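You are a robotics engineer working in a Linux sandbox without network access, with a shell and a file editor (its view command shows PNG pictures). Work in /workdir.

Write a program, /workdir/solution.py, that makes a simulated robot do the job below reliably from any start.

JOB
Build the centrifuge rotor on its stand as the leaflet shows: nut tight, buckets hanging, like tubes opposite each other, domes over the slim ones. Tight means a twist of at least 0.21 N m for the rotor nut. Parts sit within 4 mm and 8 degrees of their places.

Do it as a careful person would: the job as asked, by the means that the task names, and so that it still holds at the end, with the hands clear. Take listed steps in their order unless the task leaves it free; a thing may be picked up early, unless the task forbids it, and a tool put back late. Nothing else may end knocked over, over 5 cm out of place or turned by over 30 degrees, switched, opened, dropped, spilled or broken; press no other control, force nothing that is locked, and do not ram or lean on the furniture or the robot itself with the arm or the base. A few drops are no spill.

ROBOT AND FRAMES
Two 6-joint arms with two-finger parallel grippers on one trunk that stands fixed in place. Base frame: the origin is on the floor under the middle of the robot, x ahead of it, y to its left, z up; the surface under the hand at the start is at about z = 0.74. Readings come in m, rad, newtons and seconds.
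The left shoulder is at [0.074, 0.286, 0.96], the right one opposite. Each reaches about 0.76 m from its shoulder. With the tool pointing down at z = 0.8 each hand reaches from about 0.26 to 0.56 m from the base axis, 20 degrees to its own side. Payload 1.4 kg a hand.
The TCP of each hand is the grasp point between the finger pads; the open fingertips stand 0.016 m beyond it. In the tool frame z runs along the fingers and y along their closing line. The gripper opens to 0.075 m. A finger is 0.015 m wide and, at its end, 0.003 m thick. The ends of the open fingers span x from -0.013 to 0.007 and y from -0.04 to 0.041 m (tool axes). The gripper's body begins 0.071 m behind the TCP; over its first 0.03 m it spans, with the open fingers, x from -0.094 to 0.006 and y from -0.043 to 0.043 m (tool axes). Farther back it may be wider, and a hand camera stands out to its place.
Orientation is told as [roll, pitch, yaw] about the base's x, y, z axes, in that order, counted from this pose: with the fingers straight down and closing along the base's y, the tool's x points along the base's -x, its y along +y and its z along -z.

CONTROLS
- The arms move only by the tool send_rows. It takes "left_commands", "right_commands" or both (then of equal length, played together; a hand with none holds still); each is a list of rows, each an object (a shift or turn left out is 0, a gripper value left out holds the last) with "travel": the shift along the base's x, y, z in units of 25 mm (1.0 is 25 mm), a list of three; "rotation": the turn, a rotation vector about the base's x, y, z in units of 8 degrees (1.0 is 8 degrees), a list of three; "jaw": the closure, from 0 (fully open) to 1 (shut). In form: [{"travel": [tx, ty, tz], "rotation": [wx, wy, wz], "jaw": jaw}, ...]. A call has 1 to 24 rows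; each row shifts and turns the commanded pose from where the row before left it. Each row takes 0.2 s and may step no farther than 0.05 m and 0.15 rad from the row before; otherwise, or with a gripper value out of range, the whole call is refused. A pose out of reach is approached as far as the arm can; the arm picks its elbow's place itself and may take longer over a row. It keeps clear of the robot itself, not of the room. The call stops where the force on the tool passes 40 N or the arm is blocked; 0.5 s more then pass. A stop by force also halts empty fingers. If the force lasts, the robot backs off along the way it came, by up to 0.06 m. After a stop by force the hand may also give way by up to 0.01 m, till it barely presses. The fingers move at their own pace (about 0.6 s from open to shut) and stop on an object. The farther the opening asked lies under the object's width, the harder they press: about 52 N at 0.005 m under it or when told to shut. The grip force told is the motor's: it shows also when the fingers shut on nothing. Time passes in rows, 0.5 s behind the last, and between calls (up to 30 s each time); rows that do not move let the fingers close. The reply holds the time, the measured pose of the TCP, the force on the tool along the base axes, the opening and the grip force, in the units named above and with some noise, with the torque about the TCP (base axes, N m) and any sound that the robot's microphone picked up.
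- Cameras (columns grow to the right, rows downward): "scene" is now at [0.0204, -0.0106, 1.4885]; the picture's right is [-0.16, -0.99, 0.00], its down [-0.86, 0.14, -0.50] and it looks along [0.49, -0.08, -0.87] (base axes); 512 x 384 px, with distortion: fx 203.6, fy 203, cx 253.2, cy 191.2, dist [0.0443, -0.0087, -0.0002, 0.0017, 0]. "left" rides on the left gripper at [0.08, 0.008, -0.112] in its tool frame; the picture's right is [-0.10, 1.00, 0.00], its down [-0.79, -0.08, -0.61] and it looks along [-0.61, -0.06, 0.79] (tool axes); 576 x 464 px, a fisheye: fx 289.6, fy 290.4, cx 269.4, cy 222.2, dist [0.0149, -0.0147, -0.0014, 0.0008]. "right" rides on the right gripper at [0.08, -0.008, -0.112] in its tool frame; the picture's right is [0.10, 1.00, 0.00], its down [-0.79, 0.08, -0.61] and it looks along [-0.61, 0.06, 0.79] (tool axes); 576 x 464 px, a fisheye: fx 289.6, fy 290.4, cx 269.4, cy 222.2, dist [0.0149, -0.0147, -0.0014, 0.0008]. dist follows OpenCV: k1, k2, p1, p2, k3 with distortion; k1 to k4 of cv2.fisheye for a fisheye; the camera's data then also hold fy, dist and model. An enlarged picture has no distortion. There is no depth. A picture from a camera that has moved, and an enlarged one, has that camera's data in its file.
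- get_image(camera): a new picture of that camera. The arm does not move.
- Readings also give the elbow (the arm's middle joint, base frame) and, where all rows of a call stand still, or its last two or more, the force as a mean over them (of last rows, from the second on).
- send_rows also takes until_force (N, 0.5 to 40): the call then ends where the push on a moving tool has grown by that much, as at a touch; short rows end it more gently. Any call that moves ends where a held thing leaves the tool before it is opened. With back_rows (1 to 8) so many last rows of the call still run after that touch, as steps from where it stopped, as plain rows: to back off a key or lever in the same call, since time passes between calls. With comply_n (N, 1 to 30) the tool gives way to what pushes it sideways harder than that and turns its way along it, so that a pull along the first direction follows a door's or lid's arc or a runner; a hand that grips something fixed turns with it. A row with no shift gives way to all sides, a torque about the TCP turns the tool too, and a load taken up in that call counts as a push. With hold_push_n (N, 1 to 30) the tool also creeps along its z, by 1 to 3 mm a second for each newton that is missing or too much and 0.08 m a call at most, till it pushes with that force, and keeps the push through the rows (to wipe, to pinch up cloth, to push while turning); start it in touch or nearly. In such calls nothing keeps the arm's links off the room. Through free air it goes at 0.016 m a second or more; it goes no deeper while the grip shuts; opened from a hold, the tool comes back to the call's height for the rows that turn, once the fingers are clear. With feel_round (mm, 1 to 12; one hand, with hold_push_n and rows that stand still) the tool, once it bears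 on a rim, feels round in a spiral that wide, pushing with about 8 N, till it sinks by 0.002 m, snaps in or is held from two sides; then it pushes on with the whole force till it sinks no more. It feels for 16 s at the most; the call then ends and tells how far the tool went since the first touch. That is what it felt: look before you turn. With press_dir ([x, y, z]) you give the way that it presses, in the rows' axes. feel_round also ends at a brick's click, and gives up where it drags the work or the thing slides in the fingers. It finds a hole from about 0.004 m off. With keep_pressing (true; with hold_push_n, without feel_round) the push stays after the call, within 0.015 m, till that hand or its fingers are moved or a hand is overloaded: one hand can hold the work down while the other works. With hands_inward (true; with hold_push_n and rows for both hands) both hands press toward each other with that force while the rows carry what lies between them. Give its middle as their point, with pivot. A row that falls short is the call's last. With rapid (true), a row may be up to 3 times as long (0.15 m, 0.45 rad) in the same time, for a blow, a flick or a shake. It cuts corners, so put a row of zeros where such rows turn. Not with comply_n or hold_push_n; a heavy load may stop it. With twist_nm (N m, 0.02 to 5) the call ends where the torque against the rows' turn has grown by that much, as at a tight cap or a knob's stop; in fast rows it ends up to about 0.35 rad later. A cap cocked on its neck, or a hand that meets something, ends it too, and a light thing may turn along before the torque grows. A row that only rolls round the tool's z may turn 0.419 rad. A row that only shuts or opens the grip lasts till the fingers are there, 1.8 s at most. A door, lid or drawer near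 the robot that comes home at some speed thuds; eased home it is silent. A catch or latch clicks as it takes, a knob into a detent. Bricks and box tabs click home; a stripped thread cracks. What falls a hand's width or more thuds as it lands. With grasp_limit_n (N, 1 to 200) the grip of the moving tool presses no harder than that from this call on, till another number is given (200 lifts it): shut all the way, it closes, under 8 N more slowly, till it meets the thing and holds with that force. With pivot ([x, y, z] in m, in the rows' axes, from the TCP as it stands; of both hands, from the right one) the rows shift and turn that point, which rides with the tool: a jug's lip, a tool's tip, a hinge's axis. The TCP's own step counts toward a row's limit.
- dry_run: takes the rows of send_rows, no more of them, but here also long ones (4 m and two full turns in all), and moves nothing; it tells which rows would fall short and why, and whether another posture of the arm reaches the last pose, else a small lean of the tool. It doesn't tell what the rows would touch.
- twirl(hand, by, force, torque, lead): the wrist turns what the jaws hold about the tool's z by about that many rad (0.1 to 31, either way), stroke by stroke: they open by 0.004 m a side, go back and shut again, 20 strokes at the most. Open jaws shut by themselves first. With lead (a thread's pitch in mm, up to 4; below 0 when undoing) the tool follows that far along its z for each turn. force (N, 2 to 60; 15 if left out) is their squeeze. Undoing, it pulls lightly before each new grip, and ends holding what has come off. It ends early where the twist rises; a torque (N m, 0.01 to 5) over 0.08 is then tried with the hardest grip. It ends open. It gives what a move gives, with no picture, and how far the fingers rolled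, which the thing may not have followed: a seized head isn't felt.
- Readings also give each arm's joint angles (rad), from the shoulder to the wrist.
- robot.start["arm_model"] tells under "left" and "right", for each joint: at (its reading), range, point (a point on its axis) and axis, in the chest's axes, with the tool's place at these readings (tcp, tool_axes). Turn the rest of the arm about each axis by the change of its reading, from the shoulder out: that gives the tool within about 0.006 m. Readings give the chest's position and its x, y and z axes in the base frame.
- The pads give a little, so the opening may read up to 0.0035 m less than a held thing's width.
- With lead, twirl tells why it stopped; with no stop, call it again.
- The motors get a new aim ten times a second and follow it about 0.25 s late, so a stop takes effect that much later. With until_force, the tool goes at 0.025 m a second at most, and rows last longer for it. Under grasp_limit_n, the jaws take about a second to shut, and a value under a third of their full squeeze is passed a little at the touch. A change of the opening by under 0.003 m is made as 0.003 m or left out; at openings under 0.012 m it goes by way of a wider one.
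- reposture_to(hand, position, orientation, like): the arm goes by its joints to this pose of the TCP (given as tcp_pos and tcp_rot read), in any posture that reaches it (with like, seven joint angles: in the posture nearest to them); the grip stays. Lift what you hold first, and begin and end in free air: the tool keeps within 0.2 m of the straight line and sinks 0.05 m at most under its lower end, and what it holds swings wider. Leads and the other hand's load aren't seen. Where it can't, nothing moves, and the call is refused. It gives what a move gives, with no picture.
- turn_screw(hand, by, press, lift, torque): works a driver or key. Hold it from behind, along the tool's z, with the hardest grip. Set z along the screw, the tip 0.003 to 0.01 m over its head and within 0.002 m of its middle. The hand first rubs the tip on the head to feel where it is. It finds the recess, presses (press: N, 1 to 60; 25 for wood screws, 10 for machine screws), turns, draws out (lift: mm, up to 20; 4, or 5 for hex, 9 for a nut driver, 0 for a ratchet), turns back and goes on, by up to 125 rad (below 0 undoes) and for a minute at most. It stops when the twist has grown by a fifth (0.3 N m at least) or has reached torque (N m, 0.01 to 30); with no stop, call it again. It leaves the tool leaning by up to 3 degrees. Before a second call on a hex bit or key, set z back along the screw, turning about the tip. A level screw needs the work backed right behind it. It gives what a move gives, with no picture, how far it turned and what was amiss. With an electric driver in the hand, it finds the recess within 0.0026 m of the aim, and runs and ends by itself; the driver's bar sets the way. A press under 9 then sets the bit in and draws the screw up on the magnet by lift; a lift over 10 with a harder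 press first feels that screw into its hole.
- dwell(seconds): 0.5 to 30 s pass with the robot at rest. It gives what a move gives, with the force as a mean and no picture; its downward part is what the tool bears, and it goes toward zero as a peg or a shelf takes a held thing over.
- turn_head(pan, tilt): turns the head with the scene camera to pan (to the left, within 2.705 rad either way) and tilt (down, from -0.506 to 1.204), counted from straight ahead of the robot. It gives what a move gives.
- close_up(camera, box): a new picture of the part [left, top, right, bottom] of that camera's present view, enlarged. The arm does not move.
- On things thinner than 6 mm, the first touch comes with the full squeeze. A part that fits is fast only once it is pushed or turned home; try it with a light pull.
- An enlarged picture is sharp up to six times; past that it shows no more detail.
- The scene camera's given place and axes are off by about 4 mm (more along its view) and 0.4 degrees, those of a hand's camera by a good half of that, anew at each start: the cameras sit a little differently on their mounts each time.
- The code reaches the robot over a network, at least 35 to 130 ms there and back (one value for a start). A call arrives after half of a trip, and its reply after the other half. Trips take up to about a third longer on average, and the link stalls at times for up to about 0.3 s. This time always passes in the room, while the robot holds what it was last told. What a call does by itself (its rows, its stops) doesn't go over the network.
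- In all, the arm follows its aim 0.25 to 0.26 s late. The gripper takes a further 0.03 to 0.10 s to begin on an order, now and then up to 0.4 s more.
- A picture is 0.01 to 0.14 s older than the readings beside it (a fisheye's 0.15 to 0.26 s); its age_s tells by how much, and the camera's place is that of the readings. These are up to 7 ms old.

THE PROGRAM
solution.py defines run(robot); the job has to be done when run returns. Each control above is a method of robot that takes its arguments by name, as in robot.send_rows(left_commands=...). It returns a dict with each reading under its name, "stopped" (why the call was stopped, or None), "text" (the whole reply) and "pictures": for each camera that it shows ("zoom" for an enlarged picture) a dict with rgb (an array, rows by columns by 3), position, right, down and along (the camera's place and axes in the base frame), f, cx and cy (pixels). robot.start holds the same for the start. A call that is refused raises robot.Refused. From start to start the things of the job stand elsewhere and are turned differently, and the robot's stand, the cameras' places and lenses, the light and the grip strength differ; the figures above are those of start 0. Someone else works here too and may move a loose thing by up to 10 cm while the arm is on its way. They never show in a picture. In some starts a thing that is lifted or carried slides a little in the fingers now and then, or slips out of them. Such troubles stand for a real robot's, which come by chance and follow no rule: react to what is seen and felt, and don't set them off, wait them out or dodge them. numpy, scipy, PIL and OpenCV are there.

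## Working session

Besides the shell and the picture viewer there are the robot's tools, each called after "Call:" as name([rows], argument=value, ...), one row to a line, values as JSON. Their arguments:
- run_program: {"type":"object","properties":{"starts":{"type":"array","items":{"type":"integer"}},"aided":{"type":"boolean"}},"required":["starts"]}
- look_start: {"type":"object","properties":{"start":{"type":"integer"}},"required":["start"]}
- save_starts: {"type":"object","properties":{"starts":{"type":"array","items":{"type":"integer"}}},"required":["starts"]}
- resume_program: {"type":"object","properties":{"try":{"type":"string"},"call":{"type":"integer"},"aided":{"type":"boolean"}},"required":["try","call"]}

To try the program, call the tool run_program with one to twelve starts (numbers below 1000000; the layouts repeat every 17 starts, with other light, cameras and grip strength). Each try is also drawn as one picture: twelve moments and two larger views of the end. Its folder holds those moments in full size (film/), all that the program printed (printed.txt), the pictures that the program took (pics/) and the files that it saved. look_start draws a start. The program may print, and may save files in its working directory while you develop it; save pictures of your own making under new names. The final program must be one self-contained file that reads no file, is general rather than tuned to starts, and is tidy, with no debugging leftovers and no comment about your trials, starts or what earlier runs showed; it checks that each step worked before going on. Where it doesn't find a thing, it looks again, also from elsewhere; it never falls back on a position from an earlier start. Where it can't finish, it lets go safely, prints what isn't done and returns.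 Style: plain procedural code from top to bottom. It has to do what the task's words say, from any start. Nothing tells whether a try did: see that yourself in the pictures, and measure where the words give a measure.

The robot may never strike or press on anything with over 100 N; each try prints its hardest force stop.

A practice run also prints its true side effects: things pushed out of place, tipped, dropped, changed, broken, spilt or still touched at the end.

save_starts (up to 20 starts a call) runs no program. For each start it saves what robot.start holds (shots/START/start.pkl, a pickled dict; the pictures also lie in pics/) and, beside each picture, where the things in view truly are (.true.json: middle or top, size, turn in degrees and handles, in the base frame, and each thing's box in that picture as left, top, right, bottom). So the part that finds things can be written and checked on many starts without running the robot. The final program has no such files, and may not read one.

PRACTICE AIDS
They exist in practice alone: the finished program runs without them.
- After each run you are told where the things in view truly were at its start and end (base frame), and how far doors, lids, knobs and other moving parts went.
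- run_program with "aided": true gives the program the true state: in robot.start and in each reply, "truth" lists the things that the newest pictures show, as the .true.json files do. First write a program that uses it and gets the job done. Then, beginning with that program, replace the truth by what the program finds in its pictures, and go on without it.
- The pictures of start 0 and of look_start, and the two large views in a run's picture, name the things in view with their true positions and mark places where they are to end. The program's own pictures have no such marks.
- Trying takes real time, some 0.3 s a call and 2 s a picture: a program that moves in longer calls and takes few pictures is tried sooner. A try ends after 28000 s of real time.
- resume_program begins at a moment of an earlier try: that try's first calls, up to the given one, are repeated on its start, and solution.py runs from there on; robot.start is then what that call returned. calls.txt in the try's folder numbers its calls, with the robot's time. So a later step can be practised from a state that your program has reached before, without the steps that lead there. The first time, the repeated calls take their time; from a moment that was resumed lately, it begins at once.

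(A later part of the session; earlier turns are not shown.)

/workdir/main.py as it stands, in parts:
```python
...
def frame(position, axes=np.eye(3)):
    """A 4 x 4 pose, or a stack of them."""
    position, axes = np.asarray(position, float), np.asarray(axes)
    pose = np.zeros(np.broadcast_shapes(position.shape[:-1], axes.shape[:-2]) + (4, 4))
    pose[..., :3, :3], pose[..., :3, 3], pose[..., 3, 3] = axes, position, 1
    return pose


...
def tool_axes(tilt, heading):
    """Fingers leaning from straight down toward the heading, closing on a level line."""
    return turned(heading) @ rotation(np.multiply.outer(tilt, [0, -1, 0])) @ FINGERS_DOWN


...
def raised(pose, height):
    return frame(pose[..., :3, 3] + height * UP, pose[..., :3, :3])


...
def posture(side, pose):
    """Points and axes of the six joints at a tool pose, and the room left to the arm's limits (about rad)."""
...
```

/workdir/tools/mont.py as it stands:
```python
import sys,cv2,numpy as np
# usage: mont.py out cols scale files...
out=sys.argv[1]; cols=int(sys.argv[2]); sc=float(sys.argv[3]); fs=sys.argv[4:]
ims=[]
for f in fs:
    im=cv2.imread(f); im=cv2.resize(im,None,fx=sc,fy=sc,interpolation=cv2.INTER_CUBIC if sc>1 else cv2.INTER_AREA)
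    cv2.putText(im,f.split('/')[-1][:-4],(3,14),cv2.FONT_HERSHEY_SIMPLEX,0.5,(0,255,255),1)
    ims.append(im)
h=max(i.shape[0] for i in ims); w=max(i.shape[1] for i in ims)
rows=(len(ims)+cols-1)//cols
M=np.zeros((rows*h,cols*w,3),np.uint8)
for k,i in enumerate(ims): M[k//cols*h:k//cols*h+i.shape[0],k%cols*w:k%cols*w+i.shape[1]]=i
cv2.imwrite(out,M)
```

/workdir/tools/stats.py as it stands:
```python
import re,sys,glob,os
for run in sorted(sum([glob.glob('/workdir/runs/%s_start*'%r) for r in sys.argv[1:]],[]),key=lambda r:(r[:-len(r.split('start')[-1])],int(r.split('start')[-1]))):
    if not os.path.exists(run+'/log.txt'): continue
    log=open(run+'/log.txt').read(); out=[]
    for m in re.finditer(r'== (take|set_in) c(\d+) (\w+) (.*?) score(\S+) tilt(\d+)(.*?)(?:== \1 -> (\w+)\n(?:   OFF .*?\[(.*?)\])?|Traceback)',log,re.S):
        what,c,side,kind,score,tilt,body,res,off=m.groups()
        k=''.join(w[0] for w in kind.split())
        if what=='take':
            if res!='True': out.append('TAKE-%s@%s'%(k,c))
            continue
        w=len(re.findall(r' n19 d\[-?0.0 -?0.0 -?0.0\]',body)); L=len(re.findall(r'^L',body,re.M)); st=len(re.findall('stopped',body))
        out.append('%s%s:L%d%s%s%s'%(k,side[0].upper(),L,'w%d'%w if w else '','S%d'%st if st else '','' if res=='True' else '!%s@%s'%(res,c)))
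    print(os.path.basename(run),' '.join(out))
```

Call:
run_program(starts=[1,3,4,7,8,10,15,16,17,19,22,31], aided=true)

```text
start 1: the program ran to its end; ended at 1055 s after 660 calls; force stops 0; side effects: none; picture: runs/022_start1/film.png
truly, at the start (base frame, m): rotor stand middle [0.471, -0.087, 0.804], turned -86.0 degrees; rotor yoke middle [0.378, 0.234, 0.755], turned -72.0 degrees; rotor bucket middle [0.606, 0.347, 0.784], turned -99.0 degrees; blue tube adapter middle [0.49, -0.202, 0.787], turned -85.0 degrees; wide spin tube middle [0.608, -0.197, 0.803], turned -93.0 degrees; rotor bucket middle [0.562, 0.263, 0.784], turned -81.0 degrees; yellow tube adapter middle [0.491, -0.361, 0.787], turned -100.0 degrees; slim spin tube middle [0.605, -0.255, 0.803], turned -93.0 degrees; aerosol dome middle [0.333, -0.19, 0.77], turned -69.0 degrees; rotor bucket middle [0.577, 0.184, 0.784], turned -96.0 degrees; blue tube adapter middle [0.33, -0.453, 0.787], turned -70.0 degrees; wide spin tube middle [0.601, -0.313, 0.803], turned -93.0 degrees; rotor bucket middle [0.568, 0.071, 0.784], turned -79.0 degrees; yellow tube adapter middle [0.446, -0.294, 0.787], turned -99.0 degrees; slim spin tube middle [0.598, -0.371, 0.803], turned -93.0 degrees; aerosol dome middle [0.366, -0.3, 0.77], turned -108.0 degrees
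truly, at the end (base frame, m): rotor stand middle [0.471, -0.087, 0.804], turned -86.0 degrees; rotor yoke middle [0.471, -0.087, 0.84], turned -86.0 degrees; rotor bucket middle [0.546, -0.081, 0.814], turned -176.0 degrees; blue tube adapter middle [0.547, -0.081, 0.822], turned -45.0 degrees; wide spin tube middle [0.547, -0.081, 0.84], turned -78.0 degrees; rotor bucket middle [0.397, -0.092, 0.814], turned -176.0 degrees; yellow tube adapter middle [0.466, -0.011, 0.822], turned -64.0 degrees; slim spin tube middle [0.466, -0.012, 0.84], turned -59.0 degrees; aerosol dome middle [0.476, -0.161, 0.879], turned -74.0 degrees; rotor bucket middle [0.466, -0.011, 0.814], turned -86.0 degrees; blue tube adapter middle [0.397, -0.092, 0.822], turned -10.0 degrees; wide spin tube middle [0.397, -0.091, 0.84], turned -58.0 degrees; rotor bucket middle [0.475, -0.161, 0.814], turned -86.0 degrees; yellow tube adapter middle [0.476, -0.161, 0.822], turned -84.0 degrees; slim spin tube middle [0.476, -0.161, 0.84], turned -69.0 degrees; aerosol dome middle [0.466, -0.012, 0.879], turned -72.0 degrees
The nut is tightened with 0.48 N m.
DONE

start 3: the program ran to its end; ended at 1193 s after 737 calls; force stops 0; side effects: none; picture: runs/022_start3/film.png
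truly, at the start (base frame, m): rotor stand middle [0.473, -0.048, 0.804], turned -122.0 degrees; rotor yoke middle [0.365, 0.222, 0.755], turned -85.0 degrees; rotor bucket middle [0.556, 0.343, 0.784], turned -94.0 degrees; blue tube adapter middle [0.429, -0.175, 0.787], turned -96.0 degrees; wide spin tube middle [0.539, -0.252, 0.803], turned -74.0 degrees; rotor bucket middle [0.658, 0.269, 0.784], turned -58.0 degrees; yellow tube adapter middle [0.447, -0.358, 0.787], turned -88.0 degrees; slim spin tube middle [0.555, -0.308, 0.803], turned -74.0 degrees; aerosol dome middle [0.346, -0.192, 0.77], turned -100.0 degrees; rotor bucket middle [0.539, 0.197, 0.784], turned -79.0 degrees; blue tube adapter middle [0.43, -0.44, 0.787], turned -67.0 degrees; wide spin tube middle [0.571, -0.364, 0.803], turned -74.0 degrees; rotor bucket middle [0.581, 0.1, 0.784], turned -111.0 degrees; yellow tube adapter middle [0.429, -0.267, 0.787], turned -89.0 degrees; slim spin tube middle [0.587, -0.419, 0.803], turned -74.0 degrees; aerosol dome middle [0.328, -0.31, 0.77], turned -91.0 degrees
truly, at the end (base frame, m): rotor stand middle [0.472, -0.049, 0.804], turned -122.0 degrees; rotor yoke middle [0.472, -0.048, 0.84], turned -122.0 degrees; rotor bucket middle [0.512, 0.015, 0.814], turned -122.0 degrees; blue tube adapter middle [0.512, 0.016, 0.822], turned -90.0 degrees; wide spin tube middle [0.434, -0.111, 0.84], turned -54.0 degrees; rotor bucket middle [0.535, -0.089, 0.814], turned -32.0 degrees; yellow tube adapter middle [0.535, -0.089, 0.822], turned -54.0 degrees; slim spin tube middle [0.411, -0.007, 0.84], turned -38.0 degrees; aerosol dome middle [0.535, -0.089, 0.879], turned -98.0 degrees; rotor bucket middle [0.41, -0.007, 0.814], turned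 -31.0 degrees; blue tube adapter middle [0.434, -0.112, 0.822], turned -17.0 degrees; wide spin tube middle [0.513, 0.017, 0.84], turned -22.0 degrees; rotor bucket middle [0.434, -0.112, 0.814], turned -122.0 degrees; yellow tube adapter middle [0.41, -0.007, 0.822], turned -56.0 degrees; slim spin tube middle [0.536, -0.088, 0.84], turned -35.0 degrees; aerosol dome middle [0.409, -0.007, 0.879], turned -46.0 degrees
The nut is tightened with 0.56 N m.
DONE

start 4: the program ran to its end; ended at 937 s after 526 calls; force stops 0; side effects: none; picture: runs/022_start4/film.png
truly, at the start (base frame, m): rotor stand middle [0.474, -0.09, 0.804], turned -118.0 degrees; rotor yoke middle [0.393, 0.125, 0.755], turned -98.0 degrees; rotor bucket middle [0.538, 0.305, 0.784], turned -95.0 degrees; blue tube adapter middle [0.328, -0.132, 0.787], turned -77.0 degrees; wide spin tube middle [0.543, -0.28, 0.803], turned -91.0 degrees; rotor bucket middle [0.66, 0.231, 0.784], turned -60.0 degrees; yellow tube adapter middle [0.453, -0.401, 0.787], turned -91.0 degrees; slim spin tube middle [0.542, -0.338, 0.803], turned -91.0 degrees; aerosol dome middle [0.306, -0.25, 0.77], turned -79.0 degrees; rotor bucket middle [0.577, 0.14, 0.784], turned -86.0 degrees; blue tube adapter middle [0.34, -0.511, 0.787], turned -82.0 degrees; wide spin tube middle [0.54, -0.396, 0.803], turned -91.0 degrees; rotor bucket middle [0.566, 0.04, 0.784], turned -85.0 degrees; yellow tube adapter middle [0.446, -0.324, 0.787], turned -84.0 degrees; slim spin tube middle [0.539, -0.454, 0.803], turned -91.0 degrees; aerosol dome middle [0.304, -0.344, 0.77], turned -79.0 degrees
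truly, at the end (base frame, m): rotor stand middle [0.474, -0.09, 0.804], turned -118.0 degrees; rotor yoke middle [0.474, -0.09, 0.84], turned -118.0 degrees; rotor bucket middle [0.408, -0.055, 0.814], turned 152.0 degrees; blue tube adapter middle [0.439, -0.156, 0.822], turned -87.0 degrees; wide spin tube middle [0.543, -0.28, 0.803], turned -91.0 degrees; rotor bucket middle [0.54, -0.125, 0.814], turned -28.0 degrees; yellow tube adapter middle [0.54, -0.125, 0.822], turned -55.0 degrees; slim spin tube middle [0.542, -0.338, 0.803], turned -91.0 degrees; aerosol dome middle [0.305, -0.251, 0.77], turned -79.0 degrees; rotor bucket middle [0.509, -0.024, 0.814], turned -118.0 degrees; blue tube adapter middle [0.51, -0.024, 0.822], turned -17.0 degrees; wide spin tube middle [0.54, -0.396, 0.803], turned -91.0 degrees; rotor bucket middle [0.439, -0.156, 0.814], turned -118.0 degrees; yellow tube adapter middle [0.39, -0.227, 0.761], turned -165.0 degrees; slim spin tube middle [0.539, -0.454, 0.803], turned -91.0 degrees; aerosol dome middle [0.304, -0.344, 0.77], turned -79.0 degrees
The nut is tightened with 0.49 N m.
FAIL insert_adapters Unfinished('a yellow adapter was not found')

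start 7: the program ran to its end; ended at 1207 s after 720 calls; force stops 0; side effects: none; picture: runs/022_start7/film.png
truly, at the start (base frame, m): rotor stand middle [0.494, -0.083, 0.804], turned -93.0 degrees; rotor yoke middle [0.384, 0.178, 0.755], turned -107.0 degrees; rotor bucket middle [0.51, 0.345, 0.784], turned -108.0 degrees; blue tube adapter middle [0.458, -0.235, 0.787], turned -85.0 degrees; wide spin tube middle [0.609, -0.21, 0.803], turned -90.0 degrees; rotor bucket middle [0.636, 0.277, 0.784], turned -75.0 degrees; yellow tube adapter middle [0.427, -0.352, 0.787], turned -108.0 degrees; slim spin tube middle [0.608, -0.268, 0.803], turned -90.0 degrees; aerosol dome middle [0.341, -0.208, 0.77], turned -88.0 degrees; rotor bucket middle [0.585, 0.2, 0.784], turned -90.0 degrees; blue tube adapter middle [0.558, -0.46, 0.787], turned -78.0 degrees; wide spin tube middle [0.608, -0.326, 0.803], turned -90.0 degrees; rotor bucket middle [0.595, 0.085, 0.784], turned -85.0 degrees; yellow tube adapter middle [0.332, -0.14, 0.787], turned -85.0 degrees; slim spin tube middle [0.608, -0.384, 0.803], turned -90.0 degrees; aerosol dome middle [0.323, -0.309, 0.77], turned -115.0 degrees
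truly, at the end (base frame, m): rotor stand middle [0.494, -0.083, 0.804], turned -93.0 degrees; rotor yoke middle [0.493, -0.084, 0.84], turned -93.0 degrees; rotor bucket middle [0.418, -0.079, 0.814], turned 177.0 degrees; blue tube adapter middle [0.419, -0.079, 0.822], turned -69.0 degrees; wide spin tube middle [0.567, -0.089, 0.84], turned -75.0 degrees; rotor bucket middle [0.568, -0.088, 0.814], turned 177.0 degrees; yellow tube adapter middle [0.498, -0.008, 0.822], turned -70.0 degrees; slim spin tube middle [0.489, -0.158, 0.84], turned -76.0 degrees; aerosol dome middle [0.498, -0.008, 0.879], turned -69.0 degrees; rotor bucket middle [0.497, -0.009, 0.814], turned -93.0 degrees; blue tube adapter middle [0.567, -0.088, 0.822], turned -38.0 degrees; wide spin tube middle [0.419, -0.078, 0.84], turned -60.0 degrees; rotor bucket middle [0.489, -0.158, 0.814], turned -93.0 degrees; yellow tube adapter middle [0.489, -0.158, 0.822], turned -95.0 degrees; slim spin tube middle [0.498, -0.009, 0.84], turned -51.0 degrees; aerosol dome middle [0.49, -0.159, 0.879], turned -69.0 degrees
The nut is tightened with 0.59 N m.
DONE

start 8: the program ran to its end; ended at 1015 s after 629 calls; force stops 0; side effects: none; picture: runs/022_start8/film.png
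truly, at the start (base frame, m): rotor stand middle [0.5, -0.079, 0.804], turned -53.0 degrees; rotor yoke middle [0.41, 0.178, 0.755], turned -98.0 degrees; rotor bucket middle [0.487, 0.359, 0.784], turned -73.0 degrees; blue tube adapter middle [0.45, -0.207, 0.787], turned -93.0 degrees; wide spin tube middle [0.614, -0.248, 0.803], turned -103.0 degrees; rotor bucket middle [0.578, 0.28, 0.784], turned -88.0 degrees; yellow tube adapter middle [0.466, -0.355, 0.787], turned -73.0 degrees; slim spin tube middle [0.601, -0.304, 0.803], turned -103.0 degrees; aerosol dome middle [0.308, -0.204, 0.77], turned -104.0 degrees; rotor bucket middle [0.573, 0.184, 0.784], turned -79.0 degrees; blue tube adapter middle [0.47, -0.453, 0.787], turned -58.0 degrees; wide spin tube middle [0.588, -0.361, 0.803], turned -103.0 degrees; rotor bucket middle [0.577, 0.067, 0.784], turned -97.0 degrees; yellow tube adapter middle [0.475, -0.284, 0.787], turned -107.0 degrees; slim spin tube middle [0.575, -0.417, 0.803], turned -103.0 degrees; aerosol dome middle [0.338, -0.313, 0.77], turned -79.0 degrees
truly, at the end (base frame, m): rotor stand middle [0.5, -0.079, 0.804], turned -53.0 degrees; rotor yoke middle [0.501, -0.078, 0.84], turned -144.0 degrees; rotor bucket middle [0.457, -0.018, 0.814], turned -53.0 degrees; blue tube adapter middle [0.44, -0.123, 0.822], turned -103.0 degrees; wide spin tube middle [0.562, -0.034, 0.84], turned -73.0 degrees; rotor bucket middle [0.546, -0.138, 0.814], turned -54.0 degrees; yellow tube adapter middle [0.457, -0.017, 0.822], turned -29.0 degrees; slim spin tube middle [0.547, -0.139, 0.84], turned -82.0 degrees; aerosol dome middle [0.457, -0.017, 0.879], turned -114.0 degrees; rotor bucket middle [0.44, -0.124, 0.814], turned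 -143.0 degrees; blue tube adapter middle [0.561, -0.034, 0.822], turned -17.0 degrees; wide spin tube middle [0.44, -0.124, 0.84], turned -73.0 degrees; rotor bucket middle [0.561, -0.035, 0.814], turned -143.0 degrees; yellow tube adapter middle [0.546, -0.138, 0.822], turned -87.0 degrees; slim spin tube middle [0.457, -0.017, 0.84], turned -58.0 degrees; aerosol dome middle [0.545, -0.138, 0.879], turned -49.0 degrees
The nut is tightened with 0.47 N m.
DONE

start 10: the program ran to its end; ended at 1033 s after 652 calls; force stops 0; side effects: none; picture: runs/022_start10/film.png
truly, at the start (base frame, m): rotor stand middle [0.495, -0.032, 0.804], turned -73.0 degrees; rotor yoke middle [0.397, 0.158, 0.755], turned -89.0 degrees; rotor bucket middle [0.659, 0.373, 0.784], turned -106.0 degrees; blue tube adapter middle [0.374, -0.122, 0.787], turned -53.0 degrees; wide spin tube middle [0.601, -0.268, 0.803], turned -89.0 degrees; rotor bucket middle [0.474, 0.321, 0.784], turned -86.0 degrees; yellow tube adapter middle [0.451, -0.352, 0.787], turned -72.0 degrees; slim spin tube middle [0.602, -0.326, 0.803], turned -89.0 degrees; aerosol dome middle [0.447, -0.234, 0.77], turned -81.0 degrees; rotor bucket middle [0.577, 0.225, 0.784], turned -97.0 degrees; blue tube adapter middle [0.422, -0.454, 0.787], turned -67.0 degrees; wide spin tube middle [0.604, -0.384, 0.803], turned -89.0 degrees; rotor bucket middle [0.563, 0.135, 0.784], turned -101.0 degrees; yellow tube adapter middle [0.522, -0.191, 0.787], turned -70.0 degrees; slim spin tube middle [0.605, -0.442, 0.803], turned -89.0 degrees; aerosol dome middle [0.328, -0.203, 0.77], turned -84.0 degrees
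truly, at the end (base frame, m): rotor stand middle [0.495, -0.033, 0.804], turned -74.0 degrees; rotor yoke middle [0.495, -0.033, 0.84], turned -74.0 degrees; rotor bucket middle [0.567, -0.011, 0.814], turned -164.0 degrees; blue tube adapter middle [0.424, -0.053, 0.822], turned -48.0 degrees; wide spin tube middle [0.424, -0.053, 0.84], turned -53.0 degrees; rotor bucket middle [0.473, 0.039, 0.814], turned -74.0 degrees; yellow tube adapter middle [0.518, -0.105, 0.822], turned -42.0 degrees; slim spin tube middle [0.518, -0.105, 0.84], turned -64.0 degrees; aerosol dome middle [0.473, 0.039, 0.879], turned -51.0 degrees; rotor bucket middle [0.517, -0.105, 0.814], turned -73.0 degrees; blue tube adapter middle [0.568, -0.011, 0.822], turned -12.0 degrees; wide spin tube middle [0.568, -0.011, 0.84], turned -48.0 degrees; rotor bucket middle [0.423, -0.054, 0.814], turned -163.0 degrees; yellow tube adapter middle [0.474, 0.039, 0.822], turned -39.0 degrees; slim spin tube middle [0.474, 0.039, 0.84], turned -33.0 degrees; aerosol dome middle [0.517, -0.104, 0.879], turned -84.0 degrees
The nut is tightened with 0.44 N m.
DONE

start 15: the program ran to its end; ended at 1099 s after 668 calls; force stops 0; side effects: none; picture: runs/022_start15/film.png
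truly, at the start (base frame, m): rotor stand middle [0.506, -0.093, 0.804], turned -110.0 degrees; rotor yoke middle [0.395, 0.176, 0.755], turned -85.0 degrees; rotor bucket middle [0.676, 0.278, 0.784], turned -59.0 degrees; blue tube adapter middle [0.337, -0.156, 0.787], turned -88.0 degrees; wide spin tube middle [0.553, -0.258, 0.803], turned -83.0 degrees; rotor bucket middle [0.556, 0.232, 0.784], turned -66.0 degrees; yellow tube adapter middle [0.474, -0.395, 0.787], turned -86.0 degrees; slim spin tube middle [0.56, -0.316, 0.803], turned -83.0 degrees; aerosol dome middle [0.309, -0.24, 0.77], turned -116.0 degrees; rotor bucket middle [0.56, 0.124, 0.784], turned -94.0 degrees; blue tube adapter middle [0.546, -0.501, 0.787], turned -87.0 degrees; wide spin tube middle [0.567, -0.373, 0.803], turned -83.0 degrees; rotor bucket middle [0.587, 0.041, 0.784], turned -109.0 degrees; yellow tube adapter middle [0.46, -0.323, 0.787], turned -108.0 degrees; slim spin tube middle [0.574, -0.431, 0.803], turned -83.0 degrees; aerosol dome middle [0.34, -0.349, 0.77], turned -81.0 degrees
truly, at the end (base frame, m): rotor stand middle [0.505, -0.094, 0.804], turned -111.0 degrees; rotor yoke middle [0.505, -0.094, 0.84], turned -111.0 degrees; rotor bucket middle [0.532, -0.024, 0.814], turned -111.0 degrees; blue tube adapter middle [0.435, -0.069, 0.822], turned -83.0 degrees; wide spin tube middle [0.436, -0.068, 0.84], turned -57.0 degrees; rotor bucket middle [0.576, -0.12, 0.814], turned -21.0 degrees; yellow tube adapter middle [0.532, -0.024, 0.822], turned -41.0 degrees; slim spin tube middle [0.48, -0.163, 0.84], turned -63.0 degrees; aerosol dome middle [0.48, -0.165, 0.879], turned -127.0 degrees; rotor bucket middle [0.434, -0.069, 0.814], turned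 159.0 degrees; blue tube adapter middle [0.577, -0.12, 0.822], turned -49.0 degrees; wide spin tube middle [0.577, -0.121, 0.84], turned -63.0 degrees; rotor bucket middle [0.48, -0.164, 0.814], turned -111.0 degrees; yellow tube adapter middle [0.48, -0.164, 0.822], turned -83.0 degrees; slim spin tube middle [0.533, -0.024, 0.84], turned -38.0 degrees; aerosol dome middle [0.531, -0.024, 0.879], turned -36.0 degrees
The nut is tightened with 0.48 N m.
DONE

start 16: the program ran to its end; ended at 1086 s after 601 calls; force stops 0; side effects: none; picture: runs/022_start16/film.png
truly, at the start (base frame, m): rotor stand middle [0.488, -0.024, 0.804], turned -76.0 degrees; rotor yoke middle [0.412, 0.213, 0.755], turned -83.0 degrees; rotor bucket middle [0.572, 0.361, 0.784], turned -96.0 degrees; blue tube adapter middle [0.52, -0.176, 0.787], turned -87.0 degrees; wide spin tube middle [0.57, -0.276, 0.803], turned -91.0 degrees; rotor bucket middle [0.581, 0.267, 0.784], turned -88.0 degrees; yellow tube adapter middle [0.464, -0.346, 0.787], turned -101.0 degrees; slim spin tube middle [0.568, -0.334, 0.803], turned -91.0 degrees; aerosol dome middle [0.348, -0.196, 0.77], turned -73.0 degrees; rotor bucket middle [0.585, 0.196, 0.784], turned -94.0 degrees; blue tube adapter middle [0.44, -0.472, 0.787], turned -83.0 degrees; wide spin tube middle [0.567, -0.392, 0.803], turned -91.0 degrees; rotor bucket middle [0.573, 0.102, 0.784], turned -95.0 degrees; yellow tube adapter middle [0.434, -0.28, 0.787], turned -100.0 degrees; slim spin tube middle [0.566, -0.45, 0.803], turned -91.0 degrees; aerosol dome middle [0.347, -0.282, 0.77], turned -79.0 degrees
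truly, at the end (base frame, m): rotor stand middle [0.488, -0.024, 0.804], turned -77.0 degrees; rotor yoke middle [0.488, -0.024, 0.84], turned -77.0 degrees; rotor bucket middle [0.47, 0.049, 0.814], turned -77.0 degrees; blue tube adapter middle [0.479, -0.212, 0.761], turned -36.0 degrees; wide spin tube middle [0.57, -0.276, 0.803], turned -91.0 degrees; rotor bucket middle [0.415, -0.04, 0.814], turned -167.0 degrees; yellow tube adapter middle [0.47, 0.05, 0.822], turned -50.0 degrees; slim spin tube middle [0.568, -0.334, 0.803], turned -91.0 degrees; aerosol dome middle [0.348, -0.196, 0.77], turned -73.0 degrees; rotor bucket middle [0.561, -0.007, 0.814], turned -167.0 degrees; blue tube adapter middle [0.561, -0.007, 0.822], turned -28.0 degrees; wide spin tube middle [0.567, -0.392, 0.803], turned -91.0 degrees; rotor bucket middle [0.504, -0.097, 0.814], turned -76.0 degrees; yellow tube adapter middle [0.504, -0.096, 0.822], turned -84.0 degrees; slim spin tube middle [0.566, -0.45, 0.803], turned -91.0 degrees; aerosol dome middle [0.347, -0.282, 0.77], turned -79.0 degrees
The nut is tightened with 0.41 N m.
FAIL insert_adapters Unfinished('a blue adapter was not found')

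start 17: the program ran to its end; ended at 1063 s after 656 calls; force stops 0; side effects: none; picture: runs/022_start17/film.png
truly, at the start (base frame, m): rotor stand middle [0.485, -0.025, 0.804], turned -75.0 degrees; rotor yoke middle [0.391, 0.235, 0.755], turned -115.0 degrees; rotor bucket middle [0.66, 0.364, 0.784], turned -120.0 degrees; blue tube adapter middle [0.452, -0.164, 0.787], turned -77.0 degrees; wide spin tube middle [0.57, -0.194, 0.803], turned -90.0 degrees; rotor bucket middle [0.628, 0.271, 0.784], turned -71.0 degrees; yellow tube adapter middle [0.457, -0.355, 0.787], turned -83.0 degrees; slim spin tube middle [0.57, -0.252, 0.803], turned -90.0 degrees; aerosol dome middle [0.344, -0.126, 0.77], turned -54.0 degrees; rotor bucket middle [0.575, 0.184, 0.784], turned -85.0 degrees; blue tube adapter middle [0.359, -0.448, 0.787], turned -124.0 degrees; wide spin tube middle [0.569, -0.31, 0.803], turned -90.0 degrees; rotor bucket middle [0.598, 0.105, 0.784], turned -92.0 degrees; yellow tube adapter middle [0.424, -0.282, 0.787], turned -92.0 degrees; slim spin tube middle [0.569, -0.368, 0.803], turned -90.0 degrees; aerosol dome middle [0.308, -0.282, 0.77], turned -98.0 degrees
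truly, at the end (base frame, m): rotor stand middle [0.485, -0.026, 0.804], turned -75.0 degrees; rotor yoke middle [0.485, -0.026, 0.84], turned -165.0 degrees; rotor bucket middle [0.504, -0.098, 0.814], turned -75.0 degrees; blue tube adapter middle [0.558, -0.007, 0.822], turned -68.0 degrees; wide spin tube middle [0.559, -0.007, 0.84], turned -70.0 degrees; rotor bucket middle [0.557, -0.007, 0.814], turned -164.0 degrees; yellow tube adapter middle [0.465, 0.046, 0.822], turned -33.0 degrees; slim spin tube middle [0.502, -0.098, 0.84], turned -70.0 degrees; aerosol dome middle [0.466, 0.046, 0.879], turned -45.0 degrees; rotor bucket middle [0.465, 0.046, 0.814], turned -75.0 degrees; blue tube adapter middle [0.412, -0.046, 0.822], turned -64.0 degrees; wide spin tube middle [0.411, -0.046, 0.84], turned -55.0 degrees; rotor bucket middle [0.412, -0.046, 0.814], turned -165.0 degrees; yellow tube adapter middle [0.503, -0.098, 0.822], turned -67.0 degrees; slim spin tube middle [0.465, 0.045, 0.84], turned -40.0 degrees; aerosol dome middle [0.503, -0.097, 0.879], turned -108.0 degrees
The nut is tightened with 0.39 N m.
DONE

start 19: the program ran to its end; ended at 1019 s after 633 calls; force stops 0; side effects: none; picture: runs/022_start19/film.png
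truly, at the start (base frame, m): rotor stand middle [0.469, -0.076, 0.804], turned -82.0 degrees; rotor yoke middle [0.377, 0.189, 0.755], turned -96.0 degrees; rotor bucket middle [0.487, 0.355, 0.784], turned -101.0 degrees; blue tube adapter middle [0.545, -0.192, 0.787], turned -68.0 degrees; rotor bucket middle [0.594, 0.274, 0.784], turned -122.0 degrees; yellow tube adapter middle [0.478, -0.354, 0.787], turned -86.0 degrees; slim spin tube middle [0.589, -0.331, 0.803], turned -77.0 degrees; aerosol dome middle [0.312, -0.167, 0.77], turned -107.0 degrees; rotor bucket middle [0.562, 0.185, 0.784], turned -86.0 degrees; blue tube adapter middle [0.387, -0.461, 0.787], turned -68.0 degrees; wide spin tube middle [0.602, -0.388, 0.803], turned -77.0 degrees; rotor bucket middle [0.57, 0.1, 0.784], turned -111.0 degrees; yellow tube adapter middle [0.488, -0.283, 0.787], turned -83.0 degrees; slim spin tube middle [0.616, -0.444, 0.803], turned -77.0 degrees; aerosol dome middle [0.405, -0.293, 0.77], turned -96.0 degrees; rotor nut middle [0.334, -0.306, 0.749], turned 1.0 degrees
truly, at the end (base frame, m): rotor stand middle [0.469, -0.076, 0.804], turned -82.0 degrees; rotor yoke middle [0.469, -0.076, 0.84], turned -81.0 degrees; rotor bucket middle [0.458, -0.001, 0.814], turned -81.0 degrees; blue tube adapter middle [0.543, -0.063, 0.822], turned -27.0 degrees; wide spin tube middle [0.396, -0.085, 0.84], turned -52.0 degrees; rotor bucket middle [0.543, -0.064, 0.814], turned -171.0 degrees; yellow tube adapter middle [0.479, -0.15, 0.822], turned -60.0 degrees; slim spin tube middle [0.479, -0.151, 0.84], turned -51.0 degrees; aerosol dome middle [0.48, -0.15, 0.879], turned -118.0 degrees; rotor bucket middle [0.395, -0.086, 0.814], turned -171.0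 degrees; blue tube adapter middle [0.395, -0.086, 0.822], turned -14.0 degrees; wide spin tube middle [0.544, -0.063, 0.84], turned -52.0 degrees; rotor bucket middle [0.48, -0.15, 0.814], turned -82.0 degrees; yellow tube adapter middle [0.458, -0.001, 0.822], turned -53.0 degrees; slim spin tube middle [0.458, -0.001, 0.84], turned -26.0 degrees; aerosol dome middle [0.458, 0.0, 0.879], turned -60.0 degrees
The nut is tightened with 0.50 N m.
DONE

start 22: the program ran to its end; ended at 1015 s after 615 calls; force stops 0; side effects: none; picture: runs/022_start22/film.png
truly, at the start (base frame, m): rotor stand middle [0.469, -0.065, 0.804], turned -117.0 degrees; rotor yoke middle [0.387, 0.174, 0.755], turned -86.0 degrees; rotor bucket middle [0.56, 0.385, 0.784], turned -127.0 degrees; blue tube adapter middle [0.427, -0.201, 0.787], turned -84.0 degrees; wide spin tube middle [0.546, -0.235, 0.803], turned -84.0 degrees; rotor bucket middle [0.663, 0.272, 0.784], turned -82.0 degrees; yellow tube adapter middle [0.438, -0.352, 0.787], turned -115.0 degrees; slim spin tube middle [0.552, -0.293, 0.803], turned -84.0 degrees; aerosol dome middle [0.335, -0.127, 0.77], turned -69.0 degrees; rotor bucket middle [0.541, 0.184, 0.784], turned -88.0 degrees; blue tube adapter middle [0.451, -0.453, 0.787], turned -80.0 degrees; wide spin tube middle [0.558, -0.35, 0.803], turned -84.0 degrees; rotor bucket middle [0.551, 0.107, 0.784], turned -99.0 degrees; yellow tube adapter middle [0.444, -0.275, 0.787], turned -84.0 degrees; slim spin tube middle [0.563, -0.408, 0.803], turned -84.0 degrees; aerosol dome middle [0.308, -0.265, 0.77], turned -58.0 degrees
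truly, at the end (base frame, m): rotor stand middle [0.469, -0.065, 0.804], turned -117.0 degrees; rotor yoke middle [0.469, -0.065, 0.84], turned -117.0 degrees; rotor bucket middle [0.536, -0.099, 0.814], turned 152.0 degrees; blue tube adapter middle [0.433, -0.132, 0.822], turned -116.0 degrees; wide spin tube middle [0.432, -0.132, 0.84], turned -64.0 degrees; rotor bucket middle [0.433, -0.131, 0.814], turned -117.0 degrees; yellow tube adapter middle [0.403, -0.029, 0.822], turned -65.0 degrees; slim spin tube middle [0.403, -0.03, 0.84], turned -44.0 degrees; aerosol dome middle [0.535, -0.1, 0.879], turned -75.0 degrees; rotor bucket middle [0.402, -0.03, 0.814], turned 153.0 degrees; blue tube adapter middle [0.502, 0.002, 0.822], turned -24.0 degrees; wide spin tube middle [0.502, 0.002, 0.84], turned -44.0 degrees; rotor bucket middle [0.502, 0.002, 0.814], turned -117.0 degrees; yellow tube adapter middle [0.536, -0.099, 0.822], turned -64.0 degrees; slim spin tube middle [0.537, -0.098, 0.84], turned -44.0 degrees; aerosol dome middle [0.403, -0.029, 0.879], turned -53.0 degrees
The nut is tightened with 0.40 N m.
DONE

start 31: the program ran to its end; ended at 1123 s after 692 calls; force stops 0; side effects: none; picture: runs/022_start31/film.png
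truly, at the start (base frame, m): rotor stand middle [0.49, -0.045, 0.804], turned -76.0 degrees; rotor yoke middle [0.391, 0.175, 0.755], turned -90.0 degrees; rotor bucket middle [0.488, 0.386, 0.784], turned -63.0 degrees; blue tube adapter middle [0.46, -0.167, 0.787], turned -101.0 degrees; wide spin tube middle [0.536, -0.286, 0.803], turned -67.0 degrees; rotor bucket middle [0.542, 0.291, 0.784], turned -96.0 degrees; yellow tube adapter middle [0.437, -0.349, 0.787], turned -90.0 degrees; slim spin tube middle [0.559, -0.34, 0.803], turned -67.0 degrees; aerosol dome middle [0.319, -0.153, 0.77], turned -54.0 degrees; rotor bucket middle [0.589, 0.177, 0.784], turned -81.0 degrees; blue tube adapter middle [0.401, -0.448, 0.787], turned -94.0 degrees; wide spin tube middle [0.582, -0.393, 0.803], turned -67.0 degrees; rotor bucket middle [0.559, 0.085, 0.784], turned -68.0 degrees; yellow tube adapter middle [0.56, -0.16, 0.787], turned -77.0 degrees; slim spin tube middle [0.605, -0.446, 0.803], turned -67.0 degrees; aerosol dome middle [0.396, -0.268, 0.77], turned -105.0 degrees
truly, at the end (base frame, m): rotor stand middle [0.49, -0.045, 0.804], turned -76.0 degrees; rotor yoke middle [0.49, -0.044, 0.84], turned -76.0 degrees; rotor bucket middle [0.471, 0.027, 0.814], turned -76.0 degrees; blue tube adapter middle [0.417, -0.061, 0.822], turned -87.0 degrees; wide spin tube middle [0.417, -0.06, 0.84], turned -31.0 degrees; rotor bucket middle [0.417, -0.062, 0.814], turned -166.0 degrees; yellow tube adapter middle [0.508, -0.117, 0.822], turned -60.0 degrees; slim spin tube middle [0.507, -0.117, 0.84], turned -40.0 degrees; aerosol dome middle [0.509, -0.116, 0.879], turned -64.0 degrees; rotor bucket middle [0.563, -0.026, 0.814], turned -166.0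 degrees; blue tube adapter middle [0.564, -0.026, 0.822], turned -43.0 degrees; wide spin tube middle [0.564, -0.025, 0.84], turned -12.0 degrees; rotor bucket middle [0.508, -0.117, 0.814], turned -76.0 degrees; yellow tube adapter middle [0.47, 0.027, 0.822], turned -53.0 degrees; slim spin tube middle [0.47, 0.027, 0.84], turned -12.0 degrees; aerosol dome middle [0.471, 0.028, 0.879], turned -69.0 degrees
The nut is tightened with 0.43 N m.
DONE
```

```bash
cd /workdir/runs; python ../tools/stats.py 022; for s in 022_start*; do if grep -q "left the tool" $s/log.txt; then echo == $s; grep -B5 "left the tool" $s/log.txt | cut -c1-190 | grep -v "^L\|^== take"; fi; done
```

```text
022_start1 baR:L4 yL:L5 nR:L6 bL:L5 bL:L4 bL:L6 bL:L4 baL:L5 yaR:L4 yaR:L4 baR:L4 wtR:L4 stR:L5 stR:L5 wtR:L5 dR:L5 dR:L4
022_start3 baR:L4 yL:L5 nR:L4 bL:L5 bL:L6 bL:L4 bL:L5w1 baR:L4 yaR:L4 yaR:L5 baR:L5 wtR:L5 stR:L4w1 stR:L5 wtR:L5 dR:L8w4 dR:L7w1
022_start4 yL:L5 nR:L6 bL:L5S2 bL:L4 bL:L5 bL:L5 yaR:L5 baR:L4 yaR:L0S2!False@418 baR:L5
022_start7 yL:L4 nR:L5 bL:L15w3 bL:L5 bL:L5 bL:L4 baR:L5 yaR:L6 yaR:L4 baR:L4 wtR:L5 stR:L5 stR:L4 wtR:L6 dR:L7w2 dR:L6
022_start8 yL:L5 nR:L6 bL:L4 bL:L4 bL:L4 bL:L4 baR:L0S2!False@332 baR:L4 yaR:L5 yaR:L4 baR:L4 wtR:L4 stR:L6 stR:L5 wtR:L4 dR:L4 dR:L4
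022_start10 yL:L4 nR:L6 bL:L6 bL:L5 bL:L4 bL:L4 baR:L6 yaR:L6 yaR:L4 baR:L5 wtR:L6 stR:L4 stR:L4 wtR:L4 dR:L6 dR:L5
022_start15 yL:L4 nR:L8w2 bL:L4w1 bL:L5 bL:L4 bL:L5 baR:L4 yaR:L4 yaR:L4 baR:L4 stR:L4 wtR:L5 stR:L5 wtR:L4 dR:L4 dR:L4
022_start16 yL:L4 nR:L8w1 bL:L5 bL:L5 bL:L6 bL:L4 baR:L0S2!False@365 baR:L4 yaR:L4 yaR:L4
022_start17 yL:L4 nR:L5 bL:L4 bL:L5w1 bL:L4 bL:L5 baR:L4 yaR:L6 yaR:L4 baR:L4 TAKE-wt@452 wtR:L5 stR:L6 stR:L5 wtR:L5 dR:L7w1 dR:L4
022_start19 yL:L6 nR:L6w1 bL:L4 bL:L4 bL:L6 bL:L5 baR:L4 yaR:L4 yaR:L4 baR:L4 wtR:L4 stR:L4 stR:L6 wtR:L4 dR:L4 dR:L5
022_start22 yL:L5 nR:L4 bL:L4 bL:L4 bL:L4 bL:L5 baR:L7 yaR:L4 yaR:L4 baR:L4 wtR:L4 stR:L5 stR:L5 wtR:L6 dR:L4 dR:L4
022_start31 baR:L4 yaR:L4 TAKE-y@67 yL:L4 nR:L4 bL:L4w1 bL:L4 bL:L4 bL:L4 baR:L4 yaR:L4 yaR:L4 baR:L4 wtR:L4 stR:L7 stR:L7 wtR:L5 dR:L4 dR:L5
== 022_start16
  c365 t642 r n1 d[0.0 0.0 0.0] r[0.0 0.0 0.0] -> [506.9 -188.6 837.5] F[2.6 0.0 0.7] T[-0.01 0.08 -0.01] w41.0  
== set_in c365 right blue adapter score1.24 tilt44 take45 put30
  c366 t644 r n8 d[0.6 -0.1 139.6] r[-0.0 0.0 0.0] -> [504.6 -189.2 970.9] F[0.1 -0.3 -1.5] T[-0.02 -0.01 0.02] w40.8  
  c367 t645 r n4 d[2.4 0.7 6.4] r[0.1 -0.7 0.1] -> [507.5 -188.5 979.2] F[-0.1 0.1 -1.0] T[-0.02 0.01 0.03] w40.8  
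  c368 t647 r n10 d[38.0 168.0 3.1] r[-0.3 -0.5 -15.4] -> [522.3 -132.9 985.5] F[1.2 0.2 -0.4] T[-0.03 0.04 -0.02] w16.0 stopped in row 3 (right hand): the held thing left the tool; the comm
== 022_start4
  c417 t723 r n4 d[-0.3 -0.3 1.9] r[0.1 -0.1 0.1] -> [446.1 -325.3 837.2] F[1.3 0.2 0.1] T[0.01 0.01 0.03] w58.0  stops so far: 1
  c418 t724 r n1 d[0.0 0.0 0.0] r[0.0 0.0 0.0] -> [445.2 -325.4 837.6] F[1.0 0.1 -0.1] T[-0.06 0.00 0.03] w41.2  stops so far: 1
== set_in c418 right yellow adapter score1.39 tilt24 take-5 put35
  c419 t726 r n4 d[0.1 -0.0 21.4] r[-0.0 -0.0 -0.0] -> [441.8 -324.8 853.4] F[0.0 -0.4 -2.4] T[0.00 0.01 -0.01] w41.2  stops so far: 1
  c420 t728 r n15 d[-30.8 264.4 127.7] r[0.6 -0.8 39.7] -> [439.0 -269.7 976.2] F[2.0 0.3 0.0] T[0.04 0.01 0.04] w16.5 stopped in row 5 (right hand): the held thing left the tool; the comman
== 022_start8
  c330 t584 r n4 d[2.1 -0.6 2.6] r[-0.4 -0.4 0.1] -> [461.8 -450.7 838.6] F[-0.8 0.2 0.4] T[0.03 0.01 0.00] w58.0  
  c331 t586 r n4 d[0.3 -0.2 1.3] r[-0.1 -0.1 0.0] -> [462.0 -451.1 838.9] F[-0.5 -0.3 0.1] T[-0.01 0.03 -0.04] w58.0  
  c332 t587 r n1 d[0.0 0.0 0.0] r[0.0 0.0 0.0] -> [461.9 -450.9 839.3] F[0.3 -0.1 -0.4] T[0.00 0.05 -0.01] w41.6  
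== set_in c332 right blue adapter score1.30 tilt40 take-20 put30
  c333 t590 r n5 d[0.1 0.2 33.7] r[0.0 0.0 0.0] -> [462.7 -450.6 870.3] F[0.2 0.7 -0.1] T[0.01 0.00 0.03] w0.0 stopped in row 5 (right hand): the held thing left the tool; the commanded pose
```

```bash
cd /workdir && for s in 4 16; do grep "^L" runs/022_start$s/log.txt | tail -14 | cut -c1-60 | tr '\n' ';' | sed -e 's/corr[^;]*//g'; echo; done; grep -A8 "left the tool" runs/022_start4/log.txt | grep "^L" | cut -c1-12;  grep -A8 "left the tool" runs/022_start16/log.txt | grep "^L" | cut -c1-12
```

```text
L486 r f506 ;L489 r f517 ;L492 r f289 ;L495 l f289 ;L498 r f289 ;L501 l f289 ;L504 r f289 ;L507 l f289 ;L510 r f289 ;L513 l f289 ;L516 r f289 ;L519 l f289 ;L522 r f289 ;L525 l f289 ;
L561 r f510 ;L564 r f515 ;L567 r f289 ;L570 l f289 ;L573 r f289 ;L576 l f289 ;L579 r f289 ;L582 l f289 ;L585 r f289 ;L588 l f289 ;L591 r f289 ;L594 l f289 ;L597 r f289 ;L600 l f289 ;
L423 r f289 
L370 r f289 
L371 r f1234
L372 r f289 
```

```bash
cd /workdir && python tools/mont.py view/a.png 3 0.9 runs/022_start4/ov/0423.jpg runs/022_start4/ov/0492.jpg runs/022_start4/ov/0498.jpg runs/022_start16/ov/0372.jpg runs/022_start16/ov/0567.jpg runs/022_start16/ov/0579.jpg
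```

```text
(no output)
```

View /workdir/view/a.png

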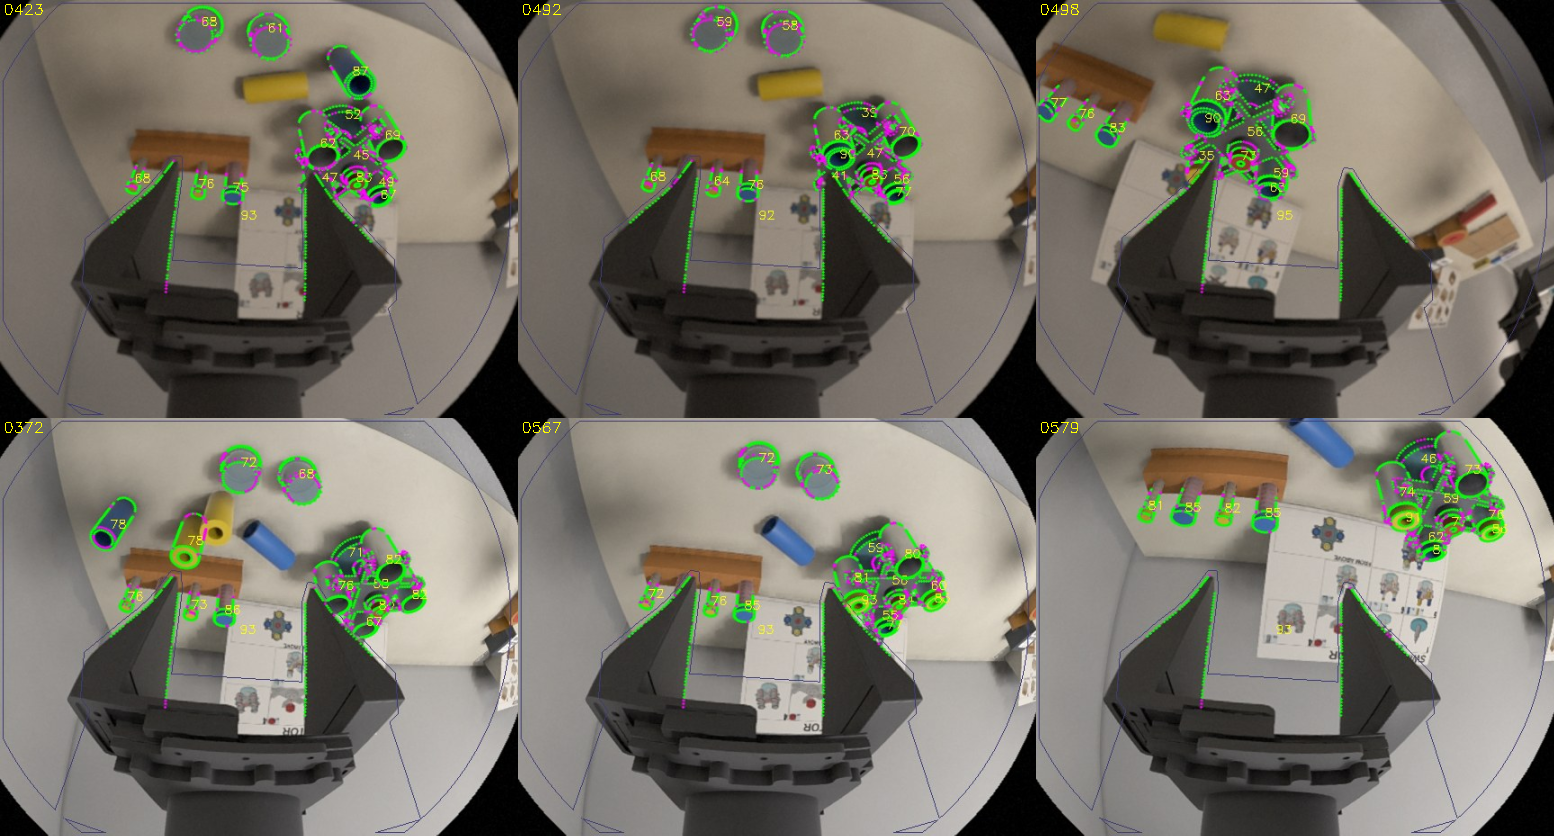

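```bash
cd /workdir && cp -r src src_022 && cd tools && cat > /tmp/r.py <<'EOF'
import sys; sys.path.insert(0,'/workdir/tools')
from dev import *
H=np.radians(np.arange(-180,180,15))
print('take tilt -28 (right arm), chars = headings -180..165: # room>.3 + >0')
for x in (.3,.36,.42,.48,.54):
    s=''
    for y in (-.45,-.3,-.15,0):
        P=M.frame([x,y,.775],M.tool_axes(np.radians(-28)+0*H,H)); r=np.minimum(M.posture('right',P)[2],M.posture('right',M.raised(P,.05))[2])
        s+=' y%5.2f '%y+''.join('#' if v>.2 else '+' if v>0.03 else '.' for v in r)
    print(x,s)
for z,lift in((.83,.03),(.89,.11)):
  print('put tilt 62 z',z)
  for x in (.3,.36,.42,.48,.54):
    s=''
    for y in (-.45,-.3,-.15,0):
        P=M.frame([x,y,z],M.tool_axes(np.radians(62)+0*H,H)); r=np.minimum(M.posture('right',P)[2],M.posture('right',M.raised(P,lift))[2])
        s+=' y%5.2f '%y+''.join('#' if v>.2 else '+' if v>0.03 else '.' for v in r)
    print(x,s)
EOF
python /tmp/r.py
```

```text
take tilt -28 (right arm), chars = headings -180..165: # room>.3 + >0
0.3  y-0.45 .+#################..... y-0.30 ...+#################+.. y-0.15 ......#################+ y 0.00 +......+####+......+####
0.36  y-0.45 ..######++.+++#####+.... y-0.30 ....#######+++#######... y-0.15 .....+#####+++.++######. y 0.00 .......+###.........###+
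0.42  y-0.45 ..+####+......+####+.... y-0.30 ....#####+.....+#####... y-0.15 .....+####+......+####+. y 0.00 .......##+..........+##+
0.48  y-0.45 ...###+.........###+.... y-0.30 ....+###.........###+... y-0.15 .....+###.........+###.. y 0.00 .......#.............+#.
0.54  y-0.45 ...+#............+#+.... y-0.30 ....+#+...........+#+... y-0.15 .....+#+............#+.. y 0.00 ......+...............+.
put tilt 62 z 0.83
0.3  y-0.45 .....+##++.............. y-0.30 ........##.....##....... y-0.15 ...............++##+.... y 0.00 ...............######+..
0.36  y-0.45 .....+##########........ y-0.30 .......+###+++###+...... y-0.15 .........##########+.... y 0.00 ..........###########...
0.42  y-0.45 .....+##########+....... y-0.30 .......###########...... y-0.15 ........+##########+.... y 0.00 .........+###########...
0.48  y-0.45 .....+###########....... y-0.30 .......###########...... y-0.15 ........###########+.... y 0.00 ..........##########....
0.54  y-0.45 ......###########....... y-0.30 .......###########...... y-0.15 ........###########..... y 0.00 ..........#########.....
put tilt 62 z 0.89
0.3  y-0.45 .....+####.............. y-0.30 ........##.....##....... y-0.15 ...............####+.... y 0.00 ...............######...
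0.36  y-0.45 ......#########+........ y-0.30 ........#########....... y-0.15 .........+#########..... y 0.00 ..........+#########+...
0.42  y-0.45 ......##########........ y-0.30 .......+#########+...... y-0.15 .........##########..... y 0.00 ..........##########....
0.48  y-0.45 ......##########........ y-0.30 .......+#########+...... y-0.15 .........##########..... y 0.00 ..........+########+....
0.54  y-0.45 .......#########........ y-0.30 ........#########....... y-0.15 .........#########...... y 0.00 ...........#######+.....
```

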